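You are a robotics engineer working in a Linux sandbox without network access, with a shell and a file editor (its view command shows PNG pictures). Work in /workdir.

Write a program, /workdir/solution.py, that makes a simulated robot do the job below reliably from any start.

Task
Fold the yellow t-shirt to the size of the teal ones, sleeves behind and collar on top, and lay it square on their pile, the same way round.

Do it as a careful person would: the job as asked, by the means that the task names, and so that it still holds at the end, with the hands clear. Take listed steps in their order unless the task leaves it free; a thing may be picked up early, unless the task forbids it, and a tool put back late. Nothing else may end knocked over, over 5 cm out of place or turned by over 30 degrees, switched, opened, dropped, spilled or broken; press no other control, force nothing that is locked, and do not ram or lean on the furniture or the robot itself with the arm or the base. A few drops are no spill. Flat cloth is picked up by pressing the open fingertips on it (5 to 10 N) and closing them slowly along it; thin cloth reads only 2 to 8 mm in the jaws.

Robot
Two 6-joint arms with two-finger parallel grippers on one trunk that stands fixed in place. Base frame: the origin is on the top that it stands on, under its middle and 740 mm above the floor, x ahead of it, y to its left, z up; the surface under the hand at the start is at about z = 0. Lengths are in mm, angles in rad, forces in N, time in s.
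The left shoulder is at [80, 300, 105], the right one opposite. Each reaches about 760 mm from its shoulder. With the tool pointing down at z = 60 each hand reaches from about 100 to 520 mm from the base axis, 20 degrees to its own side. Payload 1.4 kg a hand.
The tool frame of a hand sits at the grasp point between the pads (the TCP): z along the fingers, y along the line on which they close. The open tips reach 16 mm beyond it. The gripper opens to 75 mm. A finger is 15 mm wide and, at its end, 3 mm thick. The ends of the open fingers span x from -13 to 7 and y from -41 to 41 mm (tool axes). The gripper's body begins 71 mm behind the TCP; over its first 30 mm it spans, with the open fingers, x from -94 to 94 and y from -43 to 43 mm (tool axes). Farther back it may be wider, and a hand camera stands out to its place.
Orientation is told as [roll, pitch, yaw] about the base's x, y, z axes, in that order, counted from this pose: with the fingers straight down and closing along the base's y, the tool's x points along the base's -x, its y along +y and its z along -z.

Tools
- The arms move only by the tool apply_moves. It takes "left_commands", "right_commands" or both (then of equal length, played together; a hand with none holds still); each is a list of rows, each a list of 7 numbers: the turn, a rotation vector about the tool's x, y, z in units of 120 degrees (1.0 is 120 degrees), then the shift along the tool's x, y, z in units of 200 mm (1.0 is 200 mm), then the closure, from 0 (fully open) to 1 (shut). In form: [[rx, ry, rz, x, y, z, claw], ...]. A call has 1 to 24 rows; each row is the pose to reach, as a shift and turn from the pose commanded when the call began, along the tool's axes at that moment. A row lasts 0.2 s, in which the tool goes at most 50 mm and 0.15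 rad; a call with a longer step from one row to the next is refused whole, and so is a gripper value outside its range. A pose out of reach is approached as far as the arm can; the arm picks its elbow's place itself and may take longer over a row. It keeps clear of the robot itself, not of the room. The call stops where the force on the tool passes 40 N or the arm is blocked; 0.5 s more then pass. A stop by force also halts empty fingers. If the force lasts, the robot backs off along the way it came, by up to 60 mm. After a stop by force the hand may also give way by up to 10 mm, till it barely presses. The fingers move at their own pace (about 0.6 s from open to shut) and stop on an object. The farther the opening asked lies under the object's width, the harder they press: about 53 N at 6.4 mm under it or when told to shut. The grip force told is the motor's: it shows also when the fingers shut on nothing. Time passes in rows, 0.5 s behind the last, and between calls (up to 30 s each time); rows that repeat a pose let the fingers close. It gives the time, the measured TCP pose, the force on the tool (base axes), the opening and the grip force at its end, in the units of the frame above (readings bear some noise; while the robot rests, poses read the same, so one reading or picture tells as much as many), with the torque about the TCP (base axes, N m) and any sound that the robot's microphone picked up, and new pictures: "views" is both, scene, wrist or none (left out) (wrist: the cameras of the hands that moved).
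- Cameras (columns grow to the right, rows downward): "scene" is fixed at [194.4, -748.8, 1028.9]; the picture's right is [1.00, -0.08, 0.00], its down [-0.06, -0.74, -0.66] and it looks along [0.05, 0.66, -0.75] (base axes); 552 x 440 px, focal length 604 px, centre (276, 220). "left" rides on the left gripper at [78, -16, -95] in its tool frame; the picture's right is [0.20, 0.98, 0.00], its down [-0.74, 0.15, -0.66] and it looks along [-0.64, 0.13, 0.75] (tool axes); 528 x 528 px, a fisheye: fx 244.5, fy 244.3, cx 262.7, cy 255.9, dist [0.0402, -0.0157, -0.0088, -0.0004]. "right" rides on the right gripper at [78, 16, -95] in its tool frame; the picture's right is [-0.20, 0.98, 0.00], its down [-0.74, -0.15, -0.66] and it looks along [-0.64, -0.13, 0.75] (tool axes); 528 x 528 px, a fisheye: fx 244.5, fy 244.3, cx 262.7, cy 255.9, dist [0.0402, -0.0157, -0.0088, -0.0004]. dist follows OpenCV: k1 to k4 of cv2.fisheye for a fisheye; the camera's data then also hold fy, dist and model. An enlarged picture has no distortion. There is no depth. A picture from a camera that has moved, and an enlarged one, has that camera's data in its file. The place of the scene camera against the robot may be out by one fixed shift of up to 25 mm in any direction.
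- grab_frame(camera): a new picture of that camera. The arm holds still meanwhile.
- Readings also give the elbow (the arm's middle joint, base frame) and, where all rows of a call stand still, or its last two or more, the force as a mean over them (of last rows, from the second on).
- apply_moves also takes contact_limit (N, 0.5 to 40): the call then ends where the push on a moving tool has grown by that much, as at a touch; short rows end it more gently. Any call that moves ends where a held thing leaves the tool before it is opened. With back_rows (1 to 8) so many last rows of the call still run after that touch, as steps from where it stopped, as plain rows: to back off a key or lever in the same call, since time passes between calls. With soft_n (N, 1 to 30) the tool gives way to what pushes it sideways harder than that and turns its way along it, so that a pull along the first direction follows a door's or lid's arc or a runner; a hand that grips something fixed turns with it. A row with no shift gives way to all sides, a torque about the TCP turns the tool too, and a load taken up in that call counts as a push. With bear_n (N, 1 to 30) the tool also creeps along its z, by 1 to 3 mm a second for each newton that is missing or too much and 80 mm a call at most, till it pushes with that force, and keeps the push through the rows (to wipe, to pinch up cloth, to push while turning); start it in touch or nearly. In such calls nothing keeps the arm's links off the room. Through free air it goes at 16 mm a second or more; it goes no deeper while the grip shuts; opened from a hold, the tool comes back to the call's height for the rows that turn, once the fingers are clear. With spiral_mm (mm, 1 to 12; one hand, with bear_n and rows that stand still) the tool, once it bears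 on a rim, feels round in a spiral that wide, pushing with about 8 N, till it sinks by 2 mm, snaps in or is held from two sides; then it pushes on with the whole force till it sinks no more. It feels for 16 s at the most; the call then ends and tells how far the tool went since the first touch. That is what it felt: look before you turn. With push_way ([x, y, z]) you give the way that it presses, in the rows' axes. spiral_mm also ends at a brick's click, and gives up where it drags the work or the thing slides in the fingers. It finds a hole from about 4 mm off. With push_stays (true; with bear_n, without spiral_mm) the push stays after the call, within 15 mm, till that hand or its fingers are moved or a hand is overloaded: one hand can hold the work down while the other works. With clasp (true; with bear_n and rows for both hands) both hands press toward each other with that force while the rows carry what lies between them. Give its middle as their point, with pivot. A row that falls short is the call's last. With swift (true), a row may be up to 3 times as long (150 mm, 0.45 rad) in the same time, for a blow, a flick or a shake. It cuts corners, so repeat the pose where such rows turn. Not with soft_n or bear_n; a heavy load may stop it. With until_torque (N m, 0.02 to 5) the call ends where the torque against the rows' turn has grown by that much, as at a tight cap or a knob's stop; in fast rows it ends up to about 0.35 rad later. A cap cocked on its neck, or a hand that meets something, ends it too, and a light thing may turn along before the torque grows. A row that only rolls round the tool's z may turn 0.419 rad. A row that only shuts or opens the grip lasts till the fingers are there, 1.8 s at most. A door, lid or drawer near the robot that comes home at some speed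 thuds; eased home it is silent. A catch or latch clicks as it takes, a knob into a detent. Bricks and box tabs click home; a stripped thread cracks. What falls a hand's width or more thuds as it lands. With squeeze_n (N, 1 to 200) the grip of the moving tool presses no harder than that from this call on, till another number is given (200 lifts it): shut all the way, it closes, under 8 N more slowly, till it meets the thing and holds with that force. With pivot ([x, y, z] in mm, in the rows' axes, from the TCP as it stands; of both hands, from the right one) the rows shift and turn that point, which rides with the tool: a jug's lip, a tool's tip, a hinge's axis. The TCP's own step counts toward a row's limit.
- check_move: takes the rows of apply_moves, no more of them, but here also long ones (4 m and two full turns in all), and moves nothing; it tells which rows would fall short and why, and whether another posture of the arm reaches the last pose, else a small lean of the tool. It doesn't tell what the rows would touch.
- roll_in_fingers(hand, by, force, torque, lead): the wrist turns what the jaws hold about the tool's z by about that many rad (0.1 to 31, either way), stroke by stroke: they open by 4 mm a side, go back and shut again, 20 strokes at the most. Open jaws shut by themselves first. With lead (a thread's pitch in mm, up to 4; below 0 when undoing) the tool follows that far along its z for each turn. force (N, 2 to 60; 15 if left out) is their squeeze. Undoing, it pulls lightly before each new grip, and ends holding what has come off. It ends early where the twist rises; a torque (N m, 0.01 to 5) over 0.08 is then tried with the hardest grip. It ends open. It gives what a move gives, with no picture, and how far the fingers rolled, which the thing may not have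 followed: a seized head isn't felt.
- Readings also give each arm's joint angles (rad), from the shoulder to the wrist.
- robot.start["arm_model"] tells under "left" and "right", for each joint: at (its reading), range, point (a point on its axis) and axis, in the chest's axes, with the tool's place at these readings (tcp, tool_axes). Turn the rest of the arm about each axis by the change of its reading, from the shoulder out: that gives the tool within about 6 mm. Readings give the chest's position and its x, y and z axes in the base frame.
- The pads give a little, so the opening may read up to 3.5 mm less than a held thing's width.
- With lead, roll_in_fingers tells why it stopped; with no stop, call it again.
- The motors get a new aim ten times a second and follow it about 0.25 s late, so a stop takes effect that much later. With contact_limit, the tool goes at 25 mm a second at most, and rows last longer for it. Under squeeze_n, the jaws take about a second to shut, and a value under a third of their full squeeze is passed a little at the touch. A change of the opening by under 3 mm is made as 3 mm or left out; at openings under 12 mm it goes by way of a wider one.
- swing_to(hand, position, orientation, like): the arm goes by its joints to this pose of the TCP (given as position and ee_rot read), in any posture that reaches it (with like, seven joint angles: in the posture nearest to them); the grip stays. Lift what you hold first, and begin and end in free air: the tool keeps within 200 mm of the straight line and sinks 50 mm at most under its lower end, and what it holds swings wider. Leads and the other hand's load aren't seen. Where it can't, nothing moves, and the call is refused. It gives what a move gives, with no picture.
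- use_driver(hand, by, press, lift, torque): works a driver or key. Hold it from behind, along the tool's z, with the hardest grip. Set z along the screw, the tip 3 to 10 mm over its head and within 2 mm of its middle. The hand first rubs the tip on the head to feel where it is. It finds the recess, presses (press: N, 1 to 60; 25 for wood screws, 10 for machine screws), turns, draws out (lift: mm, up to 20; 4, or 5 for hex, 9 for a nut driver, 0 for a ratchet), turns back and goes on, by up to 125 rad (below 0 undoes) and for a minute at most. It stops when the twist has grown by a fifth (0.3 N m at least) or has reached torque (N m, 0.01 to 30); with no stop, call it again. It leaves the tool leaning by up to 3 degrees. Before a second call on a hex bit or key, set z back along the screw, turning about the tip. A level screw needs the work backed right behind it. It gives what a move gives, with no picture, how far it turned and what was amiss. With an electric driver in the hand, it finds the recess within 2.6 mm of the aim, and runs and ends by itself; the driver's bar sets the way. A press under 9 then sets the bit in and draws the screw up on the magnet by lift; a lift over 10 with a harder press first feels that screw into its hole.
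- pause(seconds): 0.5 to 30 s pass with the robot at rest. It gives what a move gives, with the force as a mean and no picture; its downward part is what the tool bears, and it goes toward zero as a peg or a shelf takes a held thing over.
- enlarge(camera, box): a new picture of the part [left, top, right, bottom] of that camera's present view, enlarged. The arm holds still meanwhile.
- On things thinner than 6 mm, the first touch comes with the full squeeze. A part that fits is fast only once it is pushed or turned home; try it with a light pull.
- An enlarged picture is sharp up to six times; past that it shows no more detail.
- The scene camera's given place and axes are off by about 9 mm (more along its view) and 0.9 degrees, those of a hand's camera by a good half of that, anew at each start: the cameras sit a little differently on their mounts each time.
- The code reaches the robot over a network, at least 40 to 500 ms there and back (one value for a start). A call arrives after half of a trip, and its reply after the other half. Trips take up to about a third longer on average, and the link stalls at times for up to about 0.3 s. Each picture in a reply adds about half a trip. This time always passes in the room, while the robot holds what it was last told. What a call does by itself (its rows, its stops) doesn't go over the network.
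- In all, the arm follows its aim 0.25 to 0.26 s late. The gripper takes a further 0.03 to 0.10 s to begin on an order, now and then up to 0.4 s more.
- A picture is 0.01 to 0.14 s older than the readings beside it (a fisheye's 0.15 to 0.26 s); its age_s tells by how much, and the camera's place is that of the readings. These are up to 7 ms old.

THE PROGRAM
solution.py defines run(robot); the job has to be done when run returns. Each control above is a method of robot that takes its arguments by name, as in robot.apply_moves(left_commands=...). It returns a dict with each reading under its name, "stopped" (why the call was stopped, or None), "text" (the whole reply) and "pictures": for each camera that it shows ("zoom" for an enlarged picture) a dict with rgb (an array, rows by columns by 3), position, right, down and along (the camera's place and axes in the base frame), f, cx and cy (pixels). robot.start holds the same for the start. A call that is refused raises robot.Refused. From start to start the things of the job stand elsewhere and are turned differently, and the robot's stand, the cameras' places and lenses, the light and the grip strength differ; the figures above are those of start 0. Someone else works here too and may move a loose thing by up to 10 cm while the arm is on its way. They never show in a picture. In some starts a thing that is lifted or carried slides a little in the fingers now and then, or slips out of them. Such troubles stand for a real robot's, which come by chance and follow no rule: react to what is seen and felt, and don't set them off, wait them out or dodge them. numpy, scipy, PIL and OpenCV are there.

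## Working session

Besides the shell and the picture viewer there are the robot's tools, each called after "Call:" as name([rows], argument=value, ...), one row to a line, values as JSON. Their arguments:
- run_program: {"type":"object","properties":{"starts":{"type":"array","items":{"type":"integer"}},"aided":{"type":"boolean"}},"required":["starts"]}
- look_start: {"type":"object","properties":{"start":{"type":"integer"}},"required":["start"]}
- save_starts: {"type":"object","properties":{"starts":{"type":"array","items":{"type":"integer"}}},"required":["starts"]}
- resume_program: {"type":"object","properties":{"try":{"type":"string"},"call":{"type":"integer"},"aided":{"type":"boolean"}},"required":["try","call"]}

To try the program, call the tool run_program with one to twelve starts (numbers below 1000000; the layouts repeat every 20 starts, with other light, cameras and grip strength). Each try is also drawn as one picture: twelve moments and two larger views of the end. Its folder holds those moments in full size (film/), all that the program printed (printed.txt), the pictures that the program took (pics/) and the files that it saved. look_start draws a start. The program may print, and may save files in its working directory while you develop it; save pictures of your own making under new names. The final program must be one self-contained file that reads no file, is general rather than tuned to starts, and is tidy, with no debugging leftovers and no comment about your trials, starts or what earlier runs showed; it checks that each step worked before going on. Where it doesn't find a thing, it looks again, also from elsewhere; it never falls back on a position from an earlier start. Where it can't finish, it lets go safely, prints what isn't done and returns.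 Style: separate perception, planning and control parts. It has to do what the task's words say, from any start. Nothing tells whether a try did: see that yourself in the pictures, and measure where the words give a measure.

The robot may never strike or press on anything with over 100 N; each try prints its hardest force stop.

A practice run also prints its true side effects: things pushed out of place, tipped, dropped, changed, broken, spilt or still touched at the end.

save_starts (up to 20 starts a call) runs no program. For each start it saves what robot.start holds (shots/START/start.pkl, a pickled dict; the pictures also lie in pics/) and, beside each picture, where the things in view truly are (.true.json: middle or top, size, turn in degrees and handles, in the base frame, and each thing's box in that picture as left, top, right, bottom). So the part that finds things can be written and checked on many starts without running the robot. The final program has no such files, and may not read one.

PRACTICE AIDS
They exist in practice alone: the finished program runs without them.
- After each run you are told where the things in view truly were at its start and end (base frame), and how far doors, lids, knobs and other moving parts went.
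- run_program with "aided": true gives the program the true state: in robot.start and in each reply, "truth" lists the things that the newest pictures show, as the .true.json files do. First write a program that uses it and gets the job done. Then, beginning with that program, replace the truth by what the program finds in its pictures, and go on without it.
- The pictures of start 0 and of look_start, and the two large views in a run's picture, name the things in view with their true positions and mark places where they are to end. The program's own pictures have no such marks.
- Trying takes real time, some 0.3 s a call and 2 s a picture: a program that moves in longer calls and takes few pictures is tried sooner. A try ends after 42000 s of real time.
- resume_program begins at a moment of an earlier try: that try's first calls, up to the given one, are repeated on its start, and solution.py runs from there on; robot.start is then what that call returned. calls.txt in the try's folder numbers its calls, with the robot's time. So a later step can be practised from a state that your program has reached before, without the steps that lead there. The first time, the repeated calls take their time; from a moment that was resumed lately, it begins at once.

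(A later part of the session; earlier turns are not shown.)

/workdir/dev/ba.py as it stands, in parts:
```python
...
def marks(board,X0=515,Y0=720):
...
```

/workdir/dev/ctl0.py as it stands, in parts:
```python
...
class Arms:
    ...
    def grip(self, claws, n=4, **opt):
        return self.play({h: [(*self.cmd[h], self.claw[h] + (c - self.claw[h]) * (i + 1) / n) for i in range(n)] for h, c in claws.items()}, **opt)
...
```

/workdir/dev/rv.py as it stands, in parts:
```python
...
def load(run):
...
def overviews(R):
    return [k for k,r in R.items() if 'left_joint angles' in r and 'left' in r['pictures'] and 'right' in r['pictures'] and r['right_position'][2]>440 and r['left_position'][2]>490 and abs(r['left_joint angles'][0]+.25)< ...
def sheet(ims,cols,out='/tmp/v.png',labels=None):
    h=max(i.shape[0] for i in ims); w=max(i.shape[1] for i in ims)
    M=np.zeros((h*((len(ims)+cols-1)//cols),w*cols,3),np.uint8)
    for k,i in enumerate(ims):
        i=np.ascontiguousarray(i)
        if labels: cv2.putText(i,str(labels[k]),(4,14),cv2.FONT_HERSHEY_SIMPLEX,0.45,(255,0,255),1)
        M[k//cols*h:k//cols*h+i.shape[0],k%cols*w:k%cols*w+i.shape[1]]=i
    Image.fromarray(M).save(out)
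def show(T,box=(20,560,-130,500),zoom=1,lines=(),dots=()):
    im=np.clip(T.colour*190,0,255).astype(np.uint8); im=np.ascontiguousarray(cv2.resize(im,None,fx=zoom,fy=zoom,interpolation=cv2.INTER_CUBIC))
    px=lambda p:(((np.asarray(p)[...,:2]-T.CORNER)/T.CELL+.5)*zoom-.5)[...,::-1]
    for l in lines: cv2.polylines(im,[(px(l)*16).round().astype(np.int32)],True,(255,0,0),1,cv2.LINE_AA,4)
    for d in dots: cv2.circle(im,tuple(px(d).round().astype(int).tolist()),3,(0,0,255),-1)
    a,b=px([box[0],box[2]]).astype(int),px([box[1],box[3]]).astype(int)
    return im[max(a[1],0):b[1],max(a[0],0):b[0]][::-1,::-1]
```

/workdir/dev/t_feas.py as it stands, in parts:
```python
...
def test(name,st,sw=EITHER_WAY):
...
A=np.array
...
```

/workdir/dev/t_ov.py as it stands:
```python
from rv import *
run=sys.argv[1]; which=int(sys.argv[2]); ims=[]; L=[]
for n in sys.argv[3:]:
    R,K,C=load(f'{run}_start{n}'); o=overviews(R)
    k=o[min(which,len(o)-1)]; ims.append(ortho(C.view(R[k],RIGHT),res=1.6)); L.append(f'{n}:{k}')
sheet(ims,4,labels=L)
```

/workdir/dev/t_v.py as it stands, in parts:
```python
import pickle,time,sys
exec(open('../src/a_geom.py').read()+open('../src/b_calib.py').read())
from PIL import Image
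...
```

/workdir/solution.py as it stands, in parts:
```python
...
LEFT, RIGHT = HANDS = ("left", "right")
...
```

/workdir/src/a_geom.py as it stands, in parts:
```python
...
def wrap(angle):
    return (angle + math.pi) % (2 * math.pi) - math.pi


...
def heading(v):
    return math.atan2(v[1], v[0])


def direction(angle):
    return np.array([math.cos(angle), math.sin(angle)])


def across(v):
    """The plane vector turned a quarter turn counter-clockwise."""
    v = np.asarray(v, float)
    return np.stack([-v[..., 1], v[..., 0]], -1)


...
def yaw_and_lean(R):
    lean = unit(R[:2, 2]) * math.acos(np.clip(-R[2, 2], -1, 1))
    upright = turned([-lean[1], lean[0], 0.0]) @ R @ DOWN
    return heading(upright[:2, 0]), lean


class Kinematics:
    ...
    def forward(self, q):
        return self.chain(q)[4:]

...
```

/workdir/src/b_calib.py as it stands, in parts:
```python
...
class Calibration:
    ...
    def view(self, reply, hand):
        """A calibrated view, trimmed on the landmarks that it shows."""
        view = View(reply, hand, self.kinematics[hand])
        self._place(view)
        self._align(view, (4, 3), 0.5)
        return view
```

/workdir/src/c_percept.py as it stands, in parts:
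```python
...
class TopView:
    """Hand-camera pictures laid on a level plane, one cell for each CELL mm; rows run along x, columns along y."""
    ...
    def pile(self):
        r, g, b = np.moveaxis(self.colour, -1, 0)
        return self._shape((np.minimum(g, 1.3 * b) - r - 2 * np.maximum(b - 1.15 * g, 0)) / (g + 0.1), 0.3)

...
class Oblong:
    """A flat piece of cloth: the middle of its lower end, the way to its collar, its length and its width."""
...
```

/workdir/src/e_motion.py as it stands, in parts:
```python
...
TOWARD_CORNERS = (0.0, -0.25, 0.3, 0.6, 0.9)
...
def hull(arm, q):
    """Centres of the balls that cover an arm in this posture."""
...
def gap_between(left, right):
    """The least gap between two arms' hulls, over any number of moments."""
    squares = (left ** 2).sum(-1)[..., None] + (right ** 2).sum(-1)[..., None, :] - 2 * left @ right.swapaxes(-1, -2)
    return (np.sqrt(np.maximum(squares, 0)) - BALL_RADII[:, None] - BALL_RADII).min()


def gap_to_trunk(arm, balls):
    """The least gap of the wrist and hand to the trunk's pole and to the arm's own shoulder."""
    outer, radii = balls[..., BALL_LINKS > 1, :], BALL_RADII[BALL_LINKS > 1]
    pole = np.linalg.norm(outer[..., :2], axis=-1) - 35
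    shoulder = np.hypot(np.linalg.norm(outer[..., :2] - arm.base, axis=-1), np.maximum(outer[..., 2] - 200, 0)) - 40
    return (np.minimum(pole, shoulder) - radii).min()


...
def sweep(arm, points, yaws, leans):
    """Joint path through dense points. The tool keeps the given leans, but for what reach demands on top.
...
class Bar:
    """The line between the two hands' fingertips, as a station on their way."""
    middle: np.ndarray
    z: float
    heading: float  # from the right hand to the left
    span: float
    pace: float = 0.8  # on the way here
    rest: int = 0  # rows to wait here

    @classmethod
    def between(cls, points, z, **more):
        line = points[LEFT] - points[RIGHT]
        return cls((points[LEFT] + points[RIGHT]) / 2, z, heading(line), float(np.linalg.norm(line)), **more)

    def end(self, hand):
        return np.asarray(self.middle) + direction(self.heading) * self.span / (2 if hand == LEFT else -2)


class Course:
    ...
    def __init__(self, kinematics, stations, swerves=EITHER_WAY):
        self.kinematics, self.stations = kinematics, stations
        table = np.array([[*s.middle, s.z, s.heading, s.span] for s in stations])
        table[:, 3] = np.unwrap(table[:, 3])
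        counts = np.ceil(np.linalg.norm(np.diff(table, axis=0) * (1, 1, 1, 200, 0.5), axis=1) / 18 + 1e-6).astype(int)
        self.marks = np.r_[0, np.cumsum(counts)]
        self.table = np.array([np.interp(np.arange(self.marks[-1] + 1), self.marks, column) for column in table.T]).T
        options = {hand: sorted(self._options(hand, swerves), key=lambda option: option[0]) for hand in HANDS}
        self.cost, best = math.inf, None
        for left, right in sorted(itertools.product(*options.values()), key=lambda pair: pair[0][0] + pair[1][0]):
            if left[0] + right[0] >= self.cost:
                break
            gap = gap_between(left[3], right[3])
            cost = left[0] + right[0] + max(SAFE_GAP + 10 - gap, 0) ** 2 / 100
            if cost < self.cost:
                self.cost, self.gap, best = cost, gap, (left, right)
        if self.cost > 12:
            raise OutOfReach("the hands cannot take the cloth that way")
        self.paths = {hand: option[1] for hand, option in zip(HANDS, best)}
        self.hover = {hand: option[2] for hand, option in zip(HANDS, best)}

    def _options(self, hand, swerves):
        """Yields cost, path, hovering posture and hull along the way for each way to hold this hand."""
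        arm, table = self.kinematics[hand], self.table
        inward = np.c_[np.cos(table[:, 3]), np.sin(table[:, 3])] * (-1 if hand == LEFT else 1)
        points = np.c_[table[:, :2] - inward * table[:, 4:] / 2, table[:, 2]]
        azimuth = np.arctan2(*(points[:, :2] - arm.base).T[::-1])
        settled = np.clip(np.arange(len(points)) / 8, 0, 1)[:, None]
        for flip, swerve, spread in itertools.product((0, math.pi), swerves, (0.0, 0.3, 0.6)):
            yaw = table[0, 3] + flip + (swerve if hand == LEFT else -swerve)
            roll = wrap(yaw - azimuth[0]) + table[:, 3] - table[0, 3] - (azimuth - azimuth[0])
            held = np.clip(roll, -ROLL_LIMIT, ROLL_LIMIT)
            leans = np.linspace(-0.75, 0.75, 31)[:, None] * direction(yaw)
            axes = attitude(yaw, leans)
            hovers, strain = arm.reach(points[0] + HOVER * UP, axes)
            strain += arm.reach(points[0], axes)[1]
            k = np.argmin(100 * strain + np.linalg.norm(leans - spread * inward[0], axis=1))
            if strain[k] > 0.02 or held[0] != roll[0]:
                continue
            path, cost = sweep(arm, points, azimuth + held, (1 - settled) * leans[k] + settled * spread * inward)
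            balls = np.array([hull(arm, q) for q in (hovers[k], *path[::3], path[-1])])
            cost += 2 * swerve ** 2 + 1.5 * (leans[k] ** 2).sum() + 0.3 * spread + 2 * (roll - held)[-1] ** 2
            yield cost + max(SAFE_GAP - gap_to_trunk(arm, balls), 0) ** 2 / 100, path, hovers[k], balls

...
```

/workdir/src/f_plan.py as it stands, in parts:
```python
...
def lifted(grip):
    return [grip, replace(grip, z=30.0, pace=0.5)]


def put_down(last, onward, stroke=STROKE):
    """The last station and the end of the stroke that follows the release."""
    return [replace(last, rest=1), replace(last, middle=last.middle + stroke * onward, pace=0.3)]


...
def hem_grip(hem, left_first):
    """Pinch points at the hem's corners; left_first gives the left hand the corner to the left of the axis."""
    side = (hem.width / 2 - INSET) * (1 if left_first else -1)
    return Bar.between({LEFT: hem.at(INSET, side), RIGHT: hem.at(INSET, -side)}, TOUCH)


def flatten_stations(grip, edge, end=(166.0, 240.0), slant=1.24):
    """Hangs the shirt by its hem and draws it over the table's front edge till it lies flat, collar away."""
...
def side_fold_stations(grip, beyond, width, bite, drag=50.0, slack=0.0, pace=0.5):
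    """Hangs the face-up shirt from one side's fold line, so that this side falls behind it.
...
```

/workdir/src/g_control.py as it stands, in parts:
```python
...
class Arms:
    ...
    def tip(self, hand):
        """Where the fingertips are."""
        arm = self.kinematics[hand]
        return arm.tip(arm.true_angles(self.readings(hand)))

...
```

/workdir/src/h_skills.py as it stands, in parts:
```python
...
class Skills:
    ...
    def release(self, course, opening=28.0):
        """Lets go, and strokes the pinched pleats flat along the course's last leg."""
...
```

```bash
cd /workdir; cat dev/t_ov.py >/dev/null; python3 - <<'E'
import sys; sys.path.insert(0,'dev')
from rv import *
ims=[];lab=[]
for s in (0,2,5,1):
    R,K,C=load(f'006_start{s}')
    for k in overviews(R):
        T=TopView([C.view(R[k],h) for h in HANDS])
        ims.append(show(T)); lab.append(f'{s}:{k}')
sheet(ims,3,labels=lab)
print(lab)
E
```

```text
['0:13', '0:20', '2:13', '2:18', '2:24', '5:13', '5:18', '1:13', '1:20']
```

View /tmp/v.png

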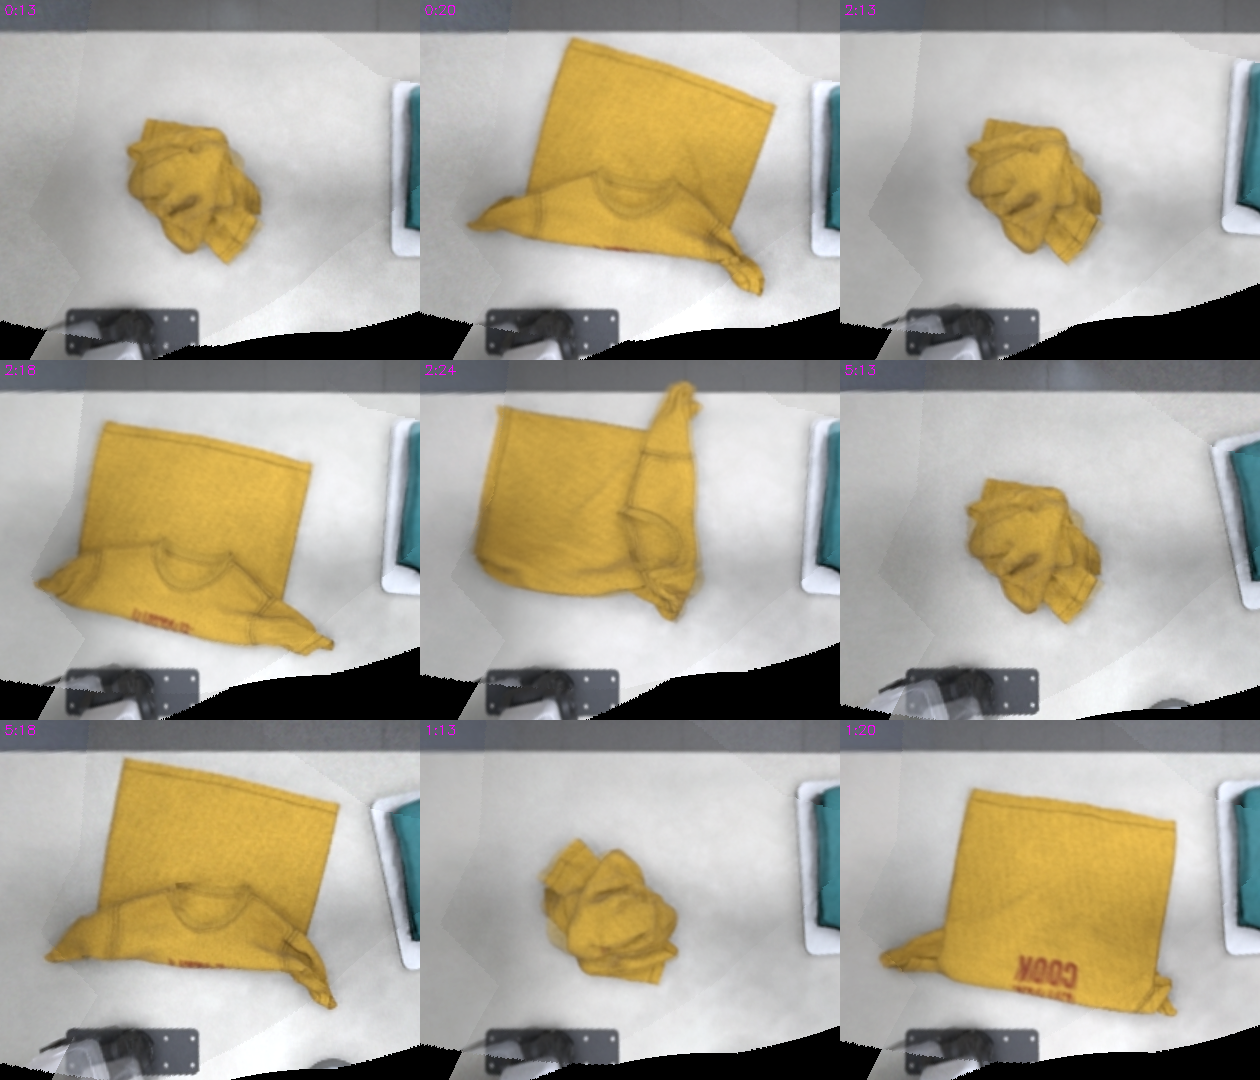

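```bash
cd /workdir/dev; python3 t_feas.py; cat > /tmp/t1.py <<'E'
import sys; sys.path.insert(0,'/workdir/dev')
from t_feas import *
def detail(c):
    for m in range(0,c.marks[-1]+1,2):
        s=f'{m} '
        for h in HANDS:
            q=c.paths[h][m]; y,l=yaw_and_lean(K[h].forward(q)[1]); s+=f'| {K[h].tip(q).round()} yaw {y:.2f} lean {l} q {q} trunk {gap_to_trunk(K[h],hull(K[h],q)):.0f}'
        print(s, round(gap_between(*[hull(K[h],c.paths[h][m]) for h in HANDS])))
sh=Oblong(A([138.,250]),direction(1.24-math.pi/2),425,322)
g=Bar.between({LEFT:sh.at(12,-90),RIGHT:sh.at(393,-90)},2)
c=test('side',side_fold_stations(g,312,181,18)); print(c.marks); detail(c)
E
python3 /tmp/t1.py
```

```text
A1 cost 0.87 gap 39 t 0.2 | l swerve 0.00>0.00 lean [-0.  0.] max 0.8 end [0. 0.] trunk 93 err 0 | r swerve 0.30>0.30 lean [0.37 0.41] max 1.0 end [0.07 0.6 ] trunk 38 err 0
X cost 1.81 gap 63 t 0.2 | l swerve -0.00>0.00 lean [-0. -0.] max 1.2 end [0. 0.] trunk 65 err 0 | r swerve -0.90>-0.90 lean [0.16 0.12] max 1.4 end [-0.  0.] trunk 38 err 0
turn cost 2.89 gap 31 t 0.3 | l swerve 0.30>0.30 lean [-0. -0.] max 1.2 end [-0.  0.] trunk 264 err 0 | r swerve -0.90>-0.68 lean [0.27 0.22] max 1.0 end [0.63 0.15] trunk 32 err 0
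X cost 1.76 gap 63 t 0.2 | l swerve 0.00>0.00 lean [-0. -0.] max 1.2 end [0. 0.] trunk 65 err 0 | r swerve -0.90>-0.90 lean [0.09 0.04] max 1.4 end [-0.  0.] trunk 38 err 0
turn cost 2.78 gap 31 t 0.3 | l swerve 0.00>0.00 lean [-0.06 -0.19] max 1.2 end [-0.01 -0.11] trunk 311 err 0 | r swerve -0.90>-0.68 lean [0.33 0.13] max 1.0 end [0.63 0.15] trunk 32 err 0
X2 FAIL inf None {'left': np.float64(0.3), 'right': -1}
[120.12 160.98] [480.46  37.23]
side cost 8.35 gap 131 t 0.1 | l swerve 0.60>0.60 lean [-0.  0.] max 0.7 end [-0. -0.] trunk -3 err 0 | r swerve 0.60>1.22 lean [0.4  0.12] max 0.6 end [-0. -0.] trunk 47 err 0
[array([320., 415.]), array([491., 357.]), array([182.,  13.]), array([353., -45.])]
half cost 4.93 gap 21 t 0.1 | l swerve 0.00>0.00 lean [ 0.47 -0.16] max 0.6 end [ 0.42 -0.42] trunk 30 err 0 | r swerve 0.60>0.60 lean [0.64 0.19] max 0.9 end [0.3  0.77] trunk 164 err 0 mingap at 0/[(0), (2), (14), (27), (41), (48), (50)]
side cost 8.35 gap 131 t 0.1 | l swerve 0.60>0.60 lean [-0.  0.] max 0.7 end [-0. -0.] trunk -3 err 0 | r swerve 0.60>1.22 lean [0.4  0.12] max 0.6 end [-0. -0.] trunk 47 err 0
[ 0  2 13 29 31 46 53 60 62]
0 | [120. 161.   2.] yaw 0.27 lean [-0.  0.] q [ 0.89 -0.3   2.52  0.92  1.56  1.16] trunk 54| [480.  37.   2.] yaw 0.27 lean [0.4  0.12] q [0.71 0.96 0.89 0.92 1.72 0.41] trunk 309 149
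2 | [120. 161.  30.] yaw 0.27 lean [ 0. -0.] q [ 0.89 -0.34  2.43  1.06  1.56  1.16] trunk 54| [480.  37.  30.] yaw 0.27 lean [0.37 0.14] q [0.69 0.99 0.72 1.07 1.67 0.41] trunk 312 150
4 | [129. 188.  55.] yaw 0.17 lean [-0. -0.] q [ 0.74 -0.41  2.37  1.19  1.56  0.92] trunk 45| [477.  30.  55.] yaw 0.17 lean [0.33 0.17] q [0.66 0.98 0.65 1.17 1.63 0.48] trunk 310 153
6 | [140. 215.  81.] yaw 0.08 lean [-0.  0.] q [ 0.58 -0.44  2.29  1.3   1.57  0.66] trunk 41| [472.  24.  81.] yaw 0.08 lean [0.33 0.22] q [0.63 0.88 0.75 1.14 1.58 0.56] trunk 304 165
8 | [152. 240. 106.] yaw -0.02 lean [ 0.05 -0.03] q [ 0.41 -0.5   2.21  1.38  1.56  0.39] trunk 21| [465.  18. 106.] yaw -0.02 lean [0.3  0.24] q [0.61 0.87 0.66 1.25 1.53 0.64] trunk 300 191
10 | [165. 265. 132.] yaw -0.11 lean [ 0.17 -0.06] q [ 0.25 -0.58  2.13  1.42  1.55  0.14] trunk -1| [457.  13. 132.] yaw -0.11 lean [0.33 0.26] q [0.6  0.75 0.78 1.21 1.52 0.73] trunk 290 203
12 | [180. 289. 157.] yaw -0.21 lean [ 0.28 -0.03] q [ 0.14 -0.61  2.04  1.43  1.58 -0.07] trunk 4| [448.  10. 157.] yaw -0.21 lean [0.32 0.27] q [0.6  0.72 0.73 1.29 1.52 0.82] trunk 282 210
14 | [195. 312. 179.] yaw -0.32 lean [0.34 0.03] q [ 0.07 -0.59  1.96  1.45  1.62 -0.26] trunk 23| [429.   4. 179.] yaw -0.32 lean [0.32 0.27] q [0.6  0.63 0.8  1.31 1.51 0.94] trunk 267 212
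16 | [209. 335. 198.] yaw -0.45 lean [0.39 0.09] q [ 0.02 -0.57  1.89  1.44  1.67 -0.45] trunk 42| [401.  -1. 198.] yaw -0.45 lean [0.31 0.28] q [0.62 0.49 0.95 1.3  1.51 1.08] trunk 244 213
18 | [224. 355. 217.] yaw -0.58 lean [0.42 0.14] q [-0.03 -0.52  1.82  1.43  1.69 -0.64] trunk 71| [371.  -3. 217.] yaw -0.58 lean [0.3 0.3] q [0.64 0.37 1.05 1.32 1.5  1.24] trunk 222 216
20 | [241. 371. 235.] yaw -0.71 lean [0.45 0.18] q [-0.07 -0.48  1.74  1.43  1.71 -0.82] trunk 103| [340.  -3. 235.] yaw -0.71 lean [0.28 0.31] q [0.68 0.28 1.12 1.35 1.49 1.41] trunk 201 221
22 | [259. 385. 254.] yaw -0.84 lean [0.48 0.2 ] q [-0.1  -0.43  1.67  1.41  1.72 -0.98] trunk 131| [308.   1. 254.] yaw -0.84 lean [0.26 0.33] q [0.74 0.2  1.15 1.4  1.49 1.6 ] trunk 181 228
24 | [277. 395. 272.] yaw -0.97 lean [0.5  0.22] q [-0.12 -0.37  1.57  1.42  1.72 -1.14] trunk 152| [276.   8. 272.] yaw -0.97 lean [0.24 0.37] q [0.81 0.11 1.18 1.42 1.48 1.8 ] trunk 161 229
26 | [296. 402. 291.] yaw -1.11 lean [0.53 0.23] q [-0.13 -0.33  1.5   1.42  1.72 -1.28] trunk 172| [244.  18. 291.] yaw -0.88 lean [0.24 0.44] q [0.88 0.06 1.19 1.41 1.46 1.79] trunk 123 227
28 | [313. 405. 310.] yaw -1.24 lean [0.57 0.24] q [-0.13 -0.29  1.43  1.41  1.73 -1.41] trunk 191| [212.  32. 310.] yaw -0.79 lean [0.22 0.51] q [0.97 0.02 1.18 1.4  1.45 1.79] trunk 87 225
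30 | [308. 411. 319.] yaw -1.30 lean [0.6  0.27] q [-0.14 -0.33  1.44  1.39  1.74 -1.5 ] trunk 190| [182.  45. 319.] yaw -0.70 lean [0.19 0.57] q [1.05 0.01 1.18 1.38 1.44 1.79] trunk 58 221
32 | [307. 411. 309.] yaw -1.30 lean [0.57 0.25] q [-0.15 -0.32  1.46  1.41  1.73 -1.5 ] trunk 186| [181.  45. 309.] yaw -0.69 lean [0.17 0.53] q [1.06 0.02 1.18 1.4  1.45 1.79] trunk 60 218
34 | [333. 402. 288.] yaw -1.30 lean [0.51 0.19] q [-0.13 -0.21  1.43  1.4   1.69 -1.46] trunk 198| [207.  36. 288.] yaw -0.77 lean [0.19 0.46] q [0.99 0.05 1.22 1.4  1.46 1.79] trunk 88 220
36 | [359. 393. 267.] yaw -1.30 lean [0.44 0.14] q [-0.11 -0.09  1.38  1.41  1.66 -1.43] trunk 214| [233.  27. 267.] yaw -0.84 lean [0.2  0.39] q [0.93 0.08 1.24 1.4  1.47 1.8 ] trunk 118 216
38 | [385. 384. 246.] yaw -1.30 lean [0.39 0.1 ] q [-0.09  0.02  1.34  1.4   1.64 -1.4 ] trunk 232| [259.  18. 246.] yaw -0.92 lean [0.19 0.33] q [0.87 0.13 1.26 1.4  1.49 1.8 ] trunk 150 215
40 | [411. 375. 225.] yaw -1.30 lean [0.33 0.07] q [-0.06  0.15  1.26  1.4   1.62 -1.37] trunk 252| [285.   9. 225.] yaw -0.99 lean [0.18 0.26] q [0.81 0.18 1.25 1.4  1.5  1.81] trunk 183 214
42 | [436. 366. 205.] yaw -1.30 lean [0.3  0.05] q [-0.04  0.27  1.19  1.39  1.61 -1.35] trunk 274| [311.   0. 205.] yaw -1.05 lean [0.16 0.2 ] q [0.75 0.26 1.23 1.41 1.51 1.81] trunk 216 216
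44 | [462. 358. 184.] yaw -1.30 lean [0.26 0.04] q [-0.02  0.4   1.09  1.4   1.6  -1.33] trunk 297| [337.  -8. 184.] yaw -1.12 lean [0.13 0.15] q [0.69 0.34 1.19 1.43 1.53 1.82] trunk 247 217
46 | [488. 349. 163.] yaw -1.30 lean [0.22 0.02] q [-0.    0.55  0.95  1.44  1.6  -1.31] trunk 323| [363. -17. 163.] yaw -1.18 lean [0.11 0.11] q [0.64 0.42 1.16 1.42 1.53 1.83] trunk 273 212
48 | [464. 357. 144.] yaw -1.30 lean [0.16 0.02] q [-0.02  0.47  1.12  1.39  1.59 -1.33] trunk 303| [338.  -9. 144.] yaw -1.12 lean [0.07 0.07] q [0.7  0.42 1.23 1.42 1.54 1.82] trunk 253 208
50 | [440. 365. 124.] yaw -1.30 lean [0.06 0.01] q [-0.05  0.47  1.21  1.42  1.58 -1.35] trunk 287| [314.  -1. 124.] yaw -1.06 lean [0.03 0.03] q [0.76 0.43 1.28 1.41 1.55 1.82] trunk 232 201
52 | [415. 374. 105.] yaw -1.30 lean [-0. -0.] q [-0.08  0.42  1.35  1.38  1.57 -1.38] trunk 268| [289.   8. 105.] yaw -1.00 lean [ 0. -0.] q [0.82 0.43 1.35 1.38 1.55 1.82] trunk 212 191
54 | [393. 381.  83.] yaw -1.30 lean [ 0. -0.] q [-0.11  0.33  1.55  1.26  1.57 -1.41] trunk 248| [267.  16.  83.] yaw -0.94 lean [-0. -0.] q [0.88 0.4  1.47 1.28 1.55 1.82] trunk 192 184
56 | [373. 387.  59.] yaw -1.30 lean [-0. -0.] q [-0.13  0.27  1.73  1.15  1.57 -1.43] trunk 229| [248.  23.  59.] yaw -0.88 lean [0. 0.] q [0.94 0.4  1.57 1.18 1.55 1.82] trunk 174 177
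58 | [353. 393.  34.] yaw -1.30 lean [ 0. -0.] q [-0.16  0.23  1.89  1.04  1.57 -1.46] trunk 211| [229.  31.  34.] yaw -0.83 lean [-0. -0.] q [0.99 0.41 1.66 1.09 1.55 1.82] trunk 157 165
60 | [333. 399.  10.] yaw -1.30 lean [-0. -0.] q [-0.19  0.19  2.04  0.93  1.57 -1.49] trunk 194| [210.  38.  10.] yaw -0.77 lean [0. 0.] q [1.05 0.43 1.72 1.   1.55 1.82] trunk 140 152
62 | [300. 410.  10.] yaw -1.30 lean [-0. -0.] q [-0.26  0.08  2.16  0.91  1.57 -1.56] trunk 167| [176.  50.  10.] yaw -0.68 lean [-0. -0.] q [1.14 0.42 1.73 1.   1.55 1.82] trunk 110 131
```

```bash
cd /workdir/dev; cat > /tmp/t1.py <<'E'
import sys; sys.path.insert(0,'/workdir/dev')
from t_feas import *
def turn(grip,mid,z,end,eh):
    span=grip.span
    return lifted(grip)+[Bar((grip.middle+mid)/2,200,grip.heading-.3,span,1.0),Bar(A(mid),z,0.6,span,1.0),Bar((A(mid)+end)/2,z/2,(0.6+eh)/2-.1,span,.8),*put_down(Bar(A(end),SKIM,eh,span,.7),direction(eh-math.pi/2),20.)]
for ax in (math.pi-.05,math.pi-.3):
  hem=Oblong(A([440.,170]),direction(ax),0,322)
  for mid,z,end,eh in [((370,150),330,(330.,20),0.0),((370,150),330,(330.,20),-0.15),((370,120),330,(335.,30),-0.1),((370,170),400,(335.,30),-0.1)]:
    test(f'turn {mid} {z} {end} {eh}',turn(hem_grip(hem,False),mid,z,end,eh),TOWARD_CORNERS)
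for f,ax in (((330,8),0),((330,8),-.15),((335,20),-.1),((335,50),0),((335,50),0.15)):
  hem=Oblong(A(f,float),direction(ax+math.pi/2),0,322); g=hem_grip(hem,False); print(g.end(LEFT),g.end(RIGHT),g.heading); g.heading%=2*math.pi; test('X2',flatten_stations(g,510),TOWARD_CORNERS)
E
python3 /tmp/t1.py
```

```text
turn (370, 150) 330 (330.0, 20) 0.0 cost 0.59 gap 40 t 0.2 | l swerve -0.25>-0.25 lean [-0.  0.] max 0.8 end [ 0.19 -0.14] trunk 283 err 0 | r swerve -0.30>-0.30 lean [0.1  0.28] max 0.7 end [ 0.3 -0. ] trunk 29 err 0
turn (370, 150) 330 (330.0, 20) -0.15 cost 0.97 gap 35 t 0.2 | l swerve 0.30>0.30 lean [ 0.07 -0.29] max 0.7 end [ 0.13 -0.29] trunk 268 err 0 | r swerve -0.30>-0.30 lean [0.1  0.28] max 0.7 end [ 0.3  -0.04] trunk 54 err 0
turn (370, 120) 330 (335.0, 30) -0.1 cost 0.74 gap 36 t 0.2 | l swerve 0.00>0.00 lean [-0.01 -0.3 ] max 0.8 end [ 0.14 -0.29] trunk 280 err 0 | r swerve -0.30>-0.30 lean [0.1  0.28] max 0.7 end [ 0.3  -0.03] trunk 51 err 0
turn (370, 170) 400 (335.0, 30) -0.1 cost 1.17 gap 37 t 0.2 | l swerve 0.30>0.30 lean [-0. -0.] max 1.0 end [ 0.19 -0.14] trunk 271 err 0 | r swerve -0.60>-0.60 lean [0.15 0.2 ] max 1.0 end [ 0.3  -0.03] trunk 64 err 0
turn (370, 150) 330 (330.0, 20) 0.0 cost 0.37 gap 38 t 0.1 | l swerve 0.00>0.00 lean [-0.04 -0.19] max 0.8 end [ 0.02 -0.44] trunk 302 err 0 | r swerve 0.00>0.00 lean [0.03 0.1 ] max 0.7 end [0. 0.] trunk 47 err 0
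turn (370, 150) 330 (330.0, 20) -0.15 cost 0.77 gap 38 t 0.2 | l swerve 0.00>0.00 lean [-0.04 -0.19] max 0.8 end [ 0.07 -0.43] trunk 302 err 0 | r swerve -0.30>-0.30 lean [0.17 0.25] max 0.7 end [ 0.3  -0.04] trunk 54 err 0
turn (370, 120) 330 (335.0, 30) -0.1 cost 0.70 gap 35 t 0.1 | l swerve 0.00>0.00 lean [-0.06 -0.19] max 0.8 end [ 0.14 -0.29] trunk 312 err 0 | r swerve -0.30>-0.30 lean [0.17 0.25] max 0.7 end [ 0.3  -0.03] trunk 51 err 0
turn (370, 170) 400 (335.0, 30) -0.1 cost 0.78 gap 43 t 0.1 | l swerve 0.00>0.00 lean [-0.04 -0.19] max 1.1 end [ 0.03 -0.4 ] trunk 294 err 0 | r swerve -0.30>-0.30 lean [0.17 0.25] max 1.0 end [ 0.3  -0.03] trunk 54 err 0
[479.  20.] [181.  20.] -7.15311478953121e-17
X2 FAIL 145.8 -68.7909446297731 {'left': np.float64(24.7), 'right': np.float64(5.5)}
[479.12  -2.4 ] [184.47  42.13] -0.15
X2 FAIL 131.1 -56.80614314749083 {'left': np.float64(24.7), 'right': np.float64(4.5)}
[484.45  17.06] [187.94  46.82] -0.10000000000000014
X2 FAIL 120.8 -51.26621862237721 {'left': np.float64(24.7), 'right': np.float64(4.5)}
[484.  62.] [186.  62.] -4.7687431930208065e-17
X2 FAIL 126.7 -59.141054630163865 {'left': np.float64(24.5), 'right': np.float64(4.5)}
[480.53  84.13] [185.88  39.6 ] 0.14999999999999986
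X2 cost 2.21 gap 34 t 0.2 | l swerve 0.00>-0.00 lean [0.15 0.02] max 1.2 end [0. 0.] trunk 65 err 0 | r swerve -0.60>-0.60 lean [-0. -0.] max 1.4 end [ 0. -0.] trunk 17 err 0
```

```bash
cd /workdir/dev; cat > /tmp/t1.py <<'E'
import sys; sys.path.insert(0,'/workdir/dev')
from t_feas import *
for f,ax in (((330,8),0),((330,8),-.15),((335,20),-.1),((335,50),0),((335,50),-0.15),((335,20),0.1)):
  hem=Oblong(A(f,float),direction(ax+math.pi/2),0,322); g=hem_grip(hem,True); print(g.end(LEFT),g.end(RIGHT),g.heading); g.heading%=2*math.pi; test('X2',flatten_stations(g,510),TOWARD_CORNERS)
def side(grip,m1,h1,m2,h2,beyond=312,width=181,bite=18,drag=50,slack=0,pace=.5):
    span, slant = grip.span + 6, 1.24
    away, hang = direction(slant - math.pi / 2), beyond - bite + 25
    far = np.array([340.0, 195.0]) + width / 2 * away
    start = far - (hang - width + bite + drag) * away
    return lifted(grip) + [
        Bar(grip.middle + m1, 150, grip.heading-h1, span, 1.0), Bar(A(m2,float), hang-40, h2, span, 1.0),
        Bar(start + 30 * away, hang, slant, span, 1.0), Bar(start, hang, slant, span, 0.5, 3),
        Bar(far, width - bite + slack, slant, span, pace, 1),
        Bar(far - width / 2 * away, width / 2 + 5, slant, span, pace),
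        *put_down(Bar(far - (width - bite) * away, SKIM + 3, slant, span - 6, pace), -away)]
for f in ((138.,250),(150.,250),(130,260)):
  sh=Oblong(A(f,float),direction(1.24-math.pi/2),425,322)
  g=Bar.between({LEFT:sh.at(12,-90),RIGHT:sh.at(393,-90)},2)
  for m1,h1,m2,h2 in (((40,0),.2,(340,140),2.05),((30,10),.2,(330,150),2.0),((45,20),.3,(340,170),1.9)):
    test(f'side {f} {m1}',side(g,m1,h1,m2,h2))
E
python3 /tmp/t1.py
```

```text
[181.  20.] [479.  20.] 3.141592653589793
X2 cost 3.66 gap 47 t 0.2 | l swerve 0.30>0.53 lean [ 0. -0.] max 1.2 end [0. 0.] trunk 54 err 0 | r swerve 0.25>1.45 lean [0.35 0.1 ] max 1.2 end [0.1  0.28] trunk 44 err 0
[184.47  42.13] [479.12  -2.4 ] 2.991592653589793
X2 cost 4.85 gap 61 t 0.2 | l swerve 0.30>0.53 lean [-0.  0.] max 1.2 end [-0. -0.] trunk 55 err 0 | r swerve 0.25>1.45 lean [0.35 0.03] max 1.2 end [ 0. -0.] trunk 59 err 0
[187.94  46.82] [484.45  17.06] 3.041592653589793
X2 cost 4.90 gap 57 t 0.2 | l swerve 0.30>0.53 lean [-0.  0.] max 1.2 end [0. 0.] trunk 60 err 0 | r swerve 0.25>1.45 lean [0.4  0.06] max 1.2 end [ 0. -0.] trunk 59 err 0
[186.  62.] [484.  62.] 3.141592653589793
X2 cost 3.85 gap 44 t 0.2 | l swerve 0.30>0.53 lean [ 0. -0.] max 1.2 end [0. 0.] trunk 61 err 0 | r swerve 0.25>1.45 lean [0.5  0.14] max 1.2 end [0.1  0.28] trunk 44 err 0
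[189.47  84.13] [484.12  39.6 ] 2.991592653589793
X2 cost 4.97 gap 50 t 0.2 | l swerve 0.30>0.53 lean [-0.  0.] max 1.2 end [-0. -0.] trunk 61 err 0 | r swerve 0.25>1.45 lean [0.45 0.04] max 1.2 end [ 0. -0.] trunk 59 err 0
[185.55  17.06] [482.06  46.82] -3.041592653589793
X2 cost 3.78 gap 38 t 0.3 | l swerve 0.30>0.53 lean [-0.  0.] max 1.2 end [0. 0.] trunk 60 err 0 | r swerve 0.25>1.45 lean [0.44 0.17] max 1.2 end [0.1  0.28] trunk 44 err 0
side (138.0, 250) (40, 0) cost 2.00 gap 132 t 0.2 | l swerve 0.30>0.38 lean [-0.  0.] max 0.7 end [0. 0.] trunk 27 err 0 | r swerve 0.60>1.22 lean [0.4  0.12] max 0.6 end [-0. -0.] trunk 47 err 0
side (138.0, 250) (30, 10) cost 2.52 gap 131 t 0.2 | l swerve 0.60>0.60 lean [-0.  0.] max 0.7 end [-0. -0.] trunk 26 err 0 | r swerve 0.60>1.22 lean [0.4  0.12] max 0.6 end [-0. -0.] trunk 47 err 0
side (138.0, 250) (45, 20) cost 2.46 gap 132 t 0.2 | l swerve 0.30>0.38 lean [-0.  0.] max 0.6 end [0. 0.] trunk 18 err 0 | r swerve 0.60>1.22 lean [0.4  0.12] max 0.6 end [-0. -0.] trunk 47 err 0
side (150.0, 250) (40, 0) cost 2.06 gap 132 t 0.2 | l swerve 0.30>0.38 lean [-0.  0.] max 0.7 end [0. 0.] trunk 29 err 0 | r swerve 0.60>1.22 lean [0.45 0.13] max 0.6 end [-0. -0.] trunk 47 err 0
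side (150.0, 250) (30, 10) cost 2.32 gap 132 t 0.2 | l swerve 0.30>0.38 lean [-0.  0.] max 0.7 end [0. 0.] trunk 22 err 0 | r swerve 0.60>1.22 lean [0.45 0.13] max 0.6 end [-0. -0.] trunk 47 err 0
side (150.0, 250) (45, 20) cost 2.06 gap 132 t 0.2 | l swerve 0.30>0.38 lean [-0.  0.] max 0.6 end [0. 0.] trunk 31 err 0 | r swerve 0.60>1.22 lean [0.45 0.13] max 0.6 end [-0. -0.] trunk 47 err 0
side (130, 260) (40, 0) cost 2.52 gap 131 t 0.2 | l swerve 0.60>0.60 lean [ 0. -0.] max 0.7 end [-0. -0.] trunk 31 err 0 | r swerve 0.60>1.22 lean [0.4  0.12] max 0.6 end [-0. -0.] trunk 47 err 0
side (130, 260) (30, 10) cost 2.76 gap 131 t 0.2 | l swerve 0.60>0.60 lean [ 0. -0.] max 0.7 end [-0. -0.] trunk 21 err 0 | r swerve 0.60>1.22 lean [0.4  0.12] max 0.6 end [-0. -0.] trunk 47 err 0
side (130, 260) (45, 20) cost 3.12 gap 131 t 0.2 | l swerve 0.60>0.60 lean [ 0. -0.] max 0.7 end [-0. -0.] trunk 20 err 0 | r swerve 0.60>1.22 lean [0.4  0.12] max 0.6 end [-0. -0.] trunk 47 err 0
```

```bash
cd /workdir; python3 - <<'E'
import re
p='src/e_motion.py'; s=open(p).read()
s=s.replace("""    rest: int = 0  # rows to wait here
""","""    rest: int = 0  # rows to wait here
    tilt: float = 0.0  # how far the fingers point to the bar's right
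""")
s=s.replace("table = np.array([[*s.middle, s.z, s.heading, s.span] for s in stations])","table = np.array([[*s.middle, s.z, s.heading, s.span, s.tilt] for s in stations])")
s=s.replace("""        counts = np.ceil(np.linalg.norm(np.diff(table, axis=0) * (1, 1, 1, 200, 0.5), axis=1) / 18 + 1e-6).astype(int)
""","""        lengths = np.linalg.norm(np.diff(table, axis=0) * (1, 1, 1, 200, 0.5, 100), axis=1)
        counts = np.ceil(lengths / 18 + 1e-6).astype(int)
""")
s=s.replace("""        inward = np.c_[np.cos(table[:, 3]), np.sin(table[:, 3])] * (-1 if hand == LEFT else 1)
        points = np.c_[table[:, :2] - inward * table[:, 4:] / 2, table[:, 2]]
""","""        along = direction(table[:, 3]).T
        inward, tilts = along * (-1 if hand == LEFT else 1), -across(along) * table[:, 5:]
        points = np.c_[table[:, :2] - inward * table[:, 4:5] / 2, table[:, 2]]
""")
s=s.replace("""            path, cost = sweep(arm, points, azimuth + held, (1 - settled) * leans[k] + settled * spread * inward)
""","""            wished = (1 - settled) * leans[k] + settled * spread * inward + tilts
            path, cost = sweep(arm, points, azimuth + held, wished)
""")
open(p,'w').write(s)
p='src/a_geom.py'; s=open(p).read()
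s=s.replace("return np.array([math.cos(angle), math.sin(angle)])","return np.array([np.cos(angle), np.sin(angle)])")
open(p,'w').write(s)
E
cat > src/f_plan.py <<'E'
# --------------------------------------------------------------------------------------
# Planning: the steps of the fold, as stations of the bar between the hands
# --------------------------------------------------------------------------------------

TOUCH, SKIM = 2.0, 7.0  # heights of the fingertips when pinching and when letting go
STROKE = 35.0
INSET = 12.0


def lifted(grip):
    return [grip, replace(grip, z=30.0, pace=0.5)]


def put_down(last, onward, stroke=STROKE):
    """The last station and the end of the stroke that follows the release."""
    return [replace(last, rest=1), replace(last, middle=last.middle + stroke * onward, pace=0.3)]


def spread_stations(points, span, edge):
    """Hangs the shirt by two corners, then draws it over the table's front edge."""
    grip = Bar.between(points, TOUCH)
    return lifted(grip) + [
        Bar(grip.middle + (40, 0), 200, grip.heading + 0.2, max(grip.span, 280), 1.0),
        Bar((420, 170), 360, 1.5, 380, 1.0), Bar((470, 170), 360, 1.5, span, 1.0, 2),
        Bar((edge + 20, 170), 330, 1.5, span, 1.0), Bar((edge + 20, 170), 210, 1.5, span, 1.0),
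        Bar((400, 180), 100, 1.5, span, 0.7), Bar((240, 195), 35, 1.47, span, 0.7),
        *put_down(Bar(np.array([175.0, 200.0]), 12, 1.45, span - 15, 0.7), direction(math.pi), 1.0)]


def hem_grip(hem, left_first):
    """Pinch points at the hem's corners; left_first gives the left hand the corner to the left of the axis."""
    side = (hem.width / 2 - INSET) * (1 if left_first else -1)
    grip = Bar.between({LEFT: hem.at(INSET, side), RIGHT: hem.at(INSET, -side)}, TOUCH)
    return replace(grip, heading=1.5 + wrap(grip.heading - 1.5))


def flatten_stations(grip, edge, end=(166.0, 240.0), slant=1.24, tilt=0.0):
    """Hangs the shirt by its hem and draws it over the table's front edge till it lies flat, collar away."""
    span = grip.span + 6
    return lifted(grip) + [
        Bar((np.array([400, 140]) + grip.middle) / 2, 230, (grip.heading + 1.5) / 2, span, 1.0),
        Bar((440, 140), 470, 1.5, span, 1.0), Bar((edge + 35, 140), 440, 1.5, span, 1.0, 2),
        Bar((edge + 35, 140), 250, 1.5, span, 1.0), Bar((400, 165), 130, 1.38, span, 0.8),
        Bar((260, 210), 50, slant, span, 0.7, tilt=tilt),
        *put_down(Bar(np.array(end), SKIM, slant, span - 6, 0.6, tilt=tilt), direction(slant + math.pi / 2), 20.0)]


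def turn_stations(grip):
    """Lays the hem down a quarter turn round, where the hands can take each other's corner."""
    span, high, end = grip.span, np.array([370.0, 150.0]), np.array([333.0, 30.0])
    return lifted(grip) + [
        Bar((high + grip.middle) / 2, 200, grip.heading - 0.3, span, 1.0), Bar(high, 330, 0.6, span, 1.0, 1),
        Bar((high + end) / 2 + (0, 30), 150, 0.15, span, 0.8),
        *put_down(Bar(end, SKIM, 0.0, span, 0.7), direction(-math.pi / 2), 20.0)]


def side_fold_stations(grip, beyond, width, bite, drag=50.0, slack=0.0, tilt=0.0, pace=0.5):
    """Hangs the face-up shirt from one side's fold line, so that this side falls behind it.

    Then lays the other side down going away, and the middle over it coming back.
    beyond is the breadth of the cloth from the fold line to the far sleeve's tip."""
    span, slant = grip.span + 6, 1.24
    away, hang = direction(slant - math.pi / 2), beyond - bite + 25
    far = np.array([340.0, 195.0]) + width / 2 * away
    start = far - (hang - width + bite + drag) * away
    return lifted(grip) + [
        Bar(grip.middle + (40, 0), 150, grip.heading - 0.2, span, 1.0), Bar((340, 140), hang - 30, 2.05, span, 1.0),
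        Bar(start + 30 * away, hang, slant, span, 1.0), Bar(start, hang, slant, span, 0.5, 3),
        Bar(far, width - bite + slack, slant, span, pace, 1),
        Bar(far - width / 2 * away, width / 2 + 5, slant, span, pace, tilt=tilt / 2),
        *put_down(Bar(far - (width - bite) * away, SKIM + 3, slant, span - 6, pace, tilt=tilt), -away)]


def half_fold_stations(strip, length, inset=INSET):
    """Lifts the strip at the fold, so that the hem's half falls behind, and lays both halves down collar up."""
    fold, side = strip.length - length, strip.width / 2 - inset
    grip = Bar.between({LEFT: strip.at(fold, -side), RIGHT: strip.at(fold, side)}, TOUCH + 1)
    onward = direction(math.pi / 4)
    start, slant = np.array([225.0, 15.0]), 3 * math.pi / 4
    span = grip.span + 4
    return lifted(grip) + [
        replace(grip, z=length + 20, span=span, pace=0.7),
        Bar(start, length + 10, slant, span, 0.7, 3), Bar(start + 170 * onward, 60, slant, span, 0.6),
        *put_down(Bar(start + 270 * onward, SKIM + 5, slant, grip.span, 0.6), onward, 25.0)]


def stack_stations(packet, pile, top, along, side, bite, stroke, tilt):
    """Lifts the packet by its shoulders and draws it onto the pile from the far end."""
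    grip = Bar.between({LEFT: packet.at(along, -side), RIGHT: packet.at(along, side)}, TOUCH + 2)
    hang, span, square = along - bite, grip.span + 4, wrap(heading(pile.axis) - math.pi / 2)
    foot = (pile.length - packet.length) / 2
    return lifted(grip) + [
        replace(grip, middle=grip.middle - 70 * packet.axis, z=hang + 20, span=span, pace=0.6),
        Bar(pile.at(-25) + (0, 130), hang + top + 35, (grip.heading + square) / 2, span, 0.7),
        Bar(pile.at(-30), hang + top + 25, square, span, 0.6, 2), Bar(pile.at(-30), hang + top - 25, square, span, 0.5),
        Bar(pile.at(foot + 0.65 * hang), top + 50, square, span, 0.5, tilt=tilt / 2),
        *put_down(Bar(pile.at(foot + hang), top + SKIM + 5, square, grip.span, 0.4, tilt=tilt), pile.axis, stroke)]


E
cat > /tmp/t1.py <<'E'
import sys; sys.path.insert(0,'/workdir/dev')
from t_feas import *
hem=Oblong(A([440.,170]),direction(math.pi-.2),0,322)
for t in (0,.4): test('X',flatten_stations(hem_grip(hem,False),510,tilt=t),TOWARD_CORNERS)
test('turn',turn_stations(hem_grip(hem,False)),TOWARD_CORNERS)
sh=Oblong(A([138.,250]),direction(1.24-math.pi/2),425,322)
g=Bar.between({LEFT:sh.at(12,-90),RIGHT:sh.at(393,-90)},2)
for t in (0,.6,.9):
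  for d in (50,80): test(f'side {t} {d}',side_fold_stations(g,312,181,18,d,0,t))
strip=Oblong(A([340.,195])+202*direction(1.24),-direction(1.24),425,181); test('half',half_fold_stations(strip,218))
pk=Oblong(A([428.,218]),direction(-3*math.pi/4),218,181)
for c,a in (((289,-194),77),((289,-173),108),((346,-173),77),((346,-194),108),((289,-194),108)):
  ax=direction(math.radians(a+90)); pile=Oblong(A(c)-107*ax,ax,214,173)
  for t in (0,.6): test(f'stack {c} {a} {t}',stack_stations(pk,pile,51,180,76,22,35,t))
E
python3 /tmp/t1.py
```

```text
X cost 1.78 gap 63 t 0.2 | l swerve -0.00>-0.00 lean [0. 0.] max 1.2 end [0. 0.] trunk 65 err 0 | r swerve -0.90>-0.90 lean [0.13 0.07] max 1.4 end [-0.  0.] trunk 38 err 0
X cost 2.67 gap 31 t 0.2 | l swerve -0.00>-0.00 lean [-0.07 -0.34] max 1.2 end [ 0.18 -0.7 ] trunk 80 err 0 | r swerve -0.90>-0.90 lean [0.13 0.07] max 1.4 end [ 0.38 -0.13] trunk 38 err 0
turn cost 0.76 gap 36 t 0.1 | l swerve -0.00>-0.00 lean [-0.06 -0.29] max 0.8 end [ 0.1  -0.27] trunk 300 err 0 | r swerve -0.30>-0.30 lean [0.14 0.26] max 0.7 end [0.3 0. ] trunk 37 err 0
side 0 50 cost 2.00 gap 132 t 0.1 | l swerve 0.30>0.38 lean [-0.  0.] max 0.7 end [0. 0.] trunk 27 err 0 | r swerve 0.60>1.22 lean [0.4  0.12] max 0.6 end [-0. -0.] trunk 47 err 0
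side 0 80 cost 2.06 gap 132 t 0.1 | l swerve 0.30>0.38 lean [-0.  0.] max 0.7 end [0. 0.] trunk 27 err 0 | r swerve 0.60>1.22 lean [0.4  0.12] max 0.6 end [-0. -0.] trunk 26 err 0
side 0.6 50 cost 3.98 gap 148 t 0.1 | l swerve 0.60>0.60 lean [-0.  0.] max 0.7 end [ 0.57 -0.19] trunk 36 err 0 | r swerve 0.60>1.22 lean [0.4  0.12] max 0.8 end [0.72 0.3 ] trunk 16 err 0
side 0.6 80 cost 3.98 gap 148 t 0.2 | l swerve 0.60>0.60 lean [-0.  0.] max 0.7 end [ 0.57 -0.19] trunk 36 err 0 | r swerve 0.60>1.22 lean [0.4  0.12] max 0.8 end [0.72 0.3 ] trunk 16 err 0
side 0.9 50 FAIL 49.1 147.90992564045737 {'left': np.float64(0.8), 'right': np.float64(48.4)}
side 0.9 80 FAIL 49.1 147.90992564045737 {'left': np.float64(0.8), 'right': np.float64(48.4)}
half cost 4.93 gap 21 t 0.1 | l swerve 0.00>0.00 lean [ 0.47 -0.16] max 0.6 end [ 0.42 -0.42] trunk 30 err 0 | r swerve 0.60>0.60 lean [0.64 0.19] max 0.9 end [0.21 0.69] trunk 160 err 0 mingap at 0/[(0), (2), (14), (27), (41), (48), (50)]
stack (289, -194) 77 0 cost 1.18 gap 41 t 0.2 | l swerve 0.30>0.30 lean [ 0.27 -0.14] max 0.9 end [-0.07 -0.29] trunk 77 err 0 | r swerve -0.00>-0.00 lean [-0.42  0.42] max 0.8 end [0.13 0.58] trunk 27 err 0
stack (289, -194) 77 0.6 cost 1.73 gap 32 t 0.2 | l swerve 0.00>-0.00 lean [ 0.42 -0.42] max 1.0 end [ 0.45 -0.72] trunk 53 err 0 | r swerve 0.30>0.30 lean [-0.22  0.12] max 0.7 end [0.24 0.24] trunk 24 err 0
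stack (289, -173) 108 0 cost 0.77 gap 35 t 0.2 | l swerve 0.30>0.30 lean [ 0.27 -0.14] max 0.7 end [ 0.09 -0.29] trunk 67 err 0 | r swerve -0.00>-0.00 lean [-0.21  0.21] max 0.6 end [-0.09  0.29] trunk 79 err 0
stack (289, -173) 108 0.6 cost 1.69 gap 33 t 0.2 | l swerve 0.00>-0.00 lean [ 0.42 -0.42] max 0.8 end [ 0.76 -0.39] trunk 22 err 0 | r swerve -0.00>0.00 lean [-0.21  0.21] max 0.7 end [0.48 0.47] trunk 34 err 0
stack (346, -173) 77 0 cost 0.91 gap 35 t 0.2 | l swerve 0.30>0.30 lean [ 0.27 -0.14] max 1.0 end [-0.07 -0.29] trunk 77 err 0 | r swerve -0.00>0.24 lean [-0.21  0.21] max 0.5 end [0.07 0.29] trunk 78 err 0
stack (346, -173) 77 0.6 cost 1.29 gap 34 t 0.2 | l swerve 0.00>0.00 lean [ 0.42 -0.42] max 1.0 end [ 0.45 -0.72] trunk 53 err 0 | r swerve 0.30>0.30 lean [-0.22  0.12] max 0.7 end [0.65 0.16] trunk 27 err 0
stack (346, -194) 108 0 cost 0.78 gap 35 t 0.2 | l swerve 0.30>0.30 lean [ 0.27 -0.14] max 0.8 end [ 0.09 -0.29] trunk 77 err 0 | r swerve -0.00>0.00 lean [-0.21  0.21] max 0.6 end [-0.09  0.29] trunk 139 err 0
stack (346, -194) 108 0.6 cost 0.98 gap 57 t 0.2 | l swerve 0.00>0.00 lean [ 0.42 -0.42] max 0.8 end [ 0.76 -0.39] trunk 53 err 0 | r swerve -0.00>0.00 lean [-0.21  0.21] max 0.7 end [0.48 0.47] trunk 89 err 0
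stack (289, -194) 108 0 cost 0.77 gap 35 t 0.2 | l swerve 0.30>0.30 lean [ 0.27 -0.14] max 0.7 end [ 0.09 -0.29] trunk 77 err 0 | r swerve -0.00>-0.00 lean [-0.21  0.21] max 0.6 end [-0.09  0.29] trunk 85 err 0
stack (289, -194) 108 0.6 cost 1.47 gap 38 t 0.2 | l swerve 0.00>-0.00 lean [ 0.42 -0.42] max 0.8 end [ 0.76 -0.39] trunk 33 err 0 | r swerve -0.00>-0.00 lean [-0.42  0.42] max 0.8 end [0.39 0.76] trunk 44 err 0
```

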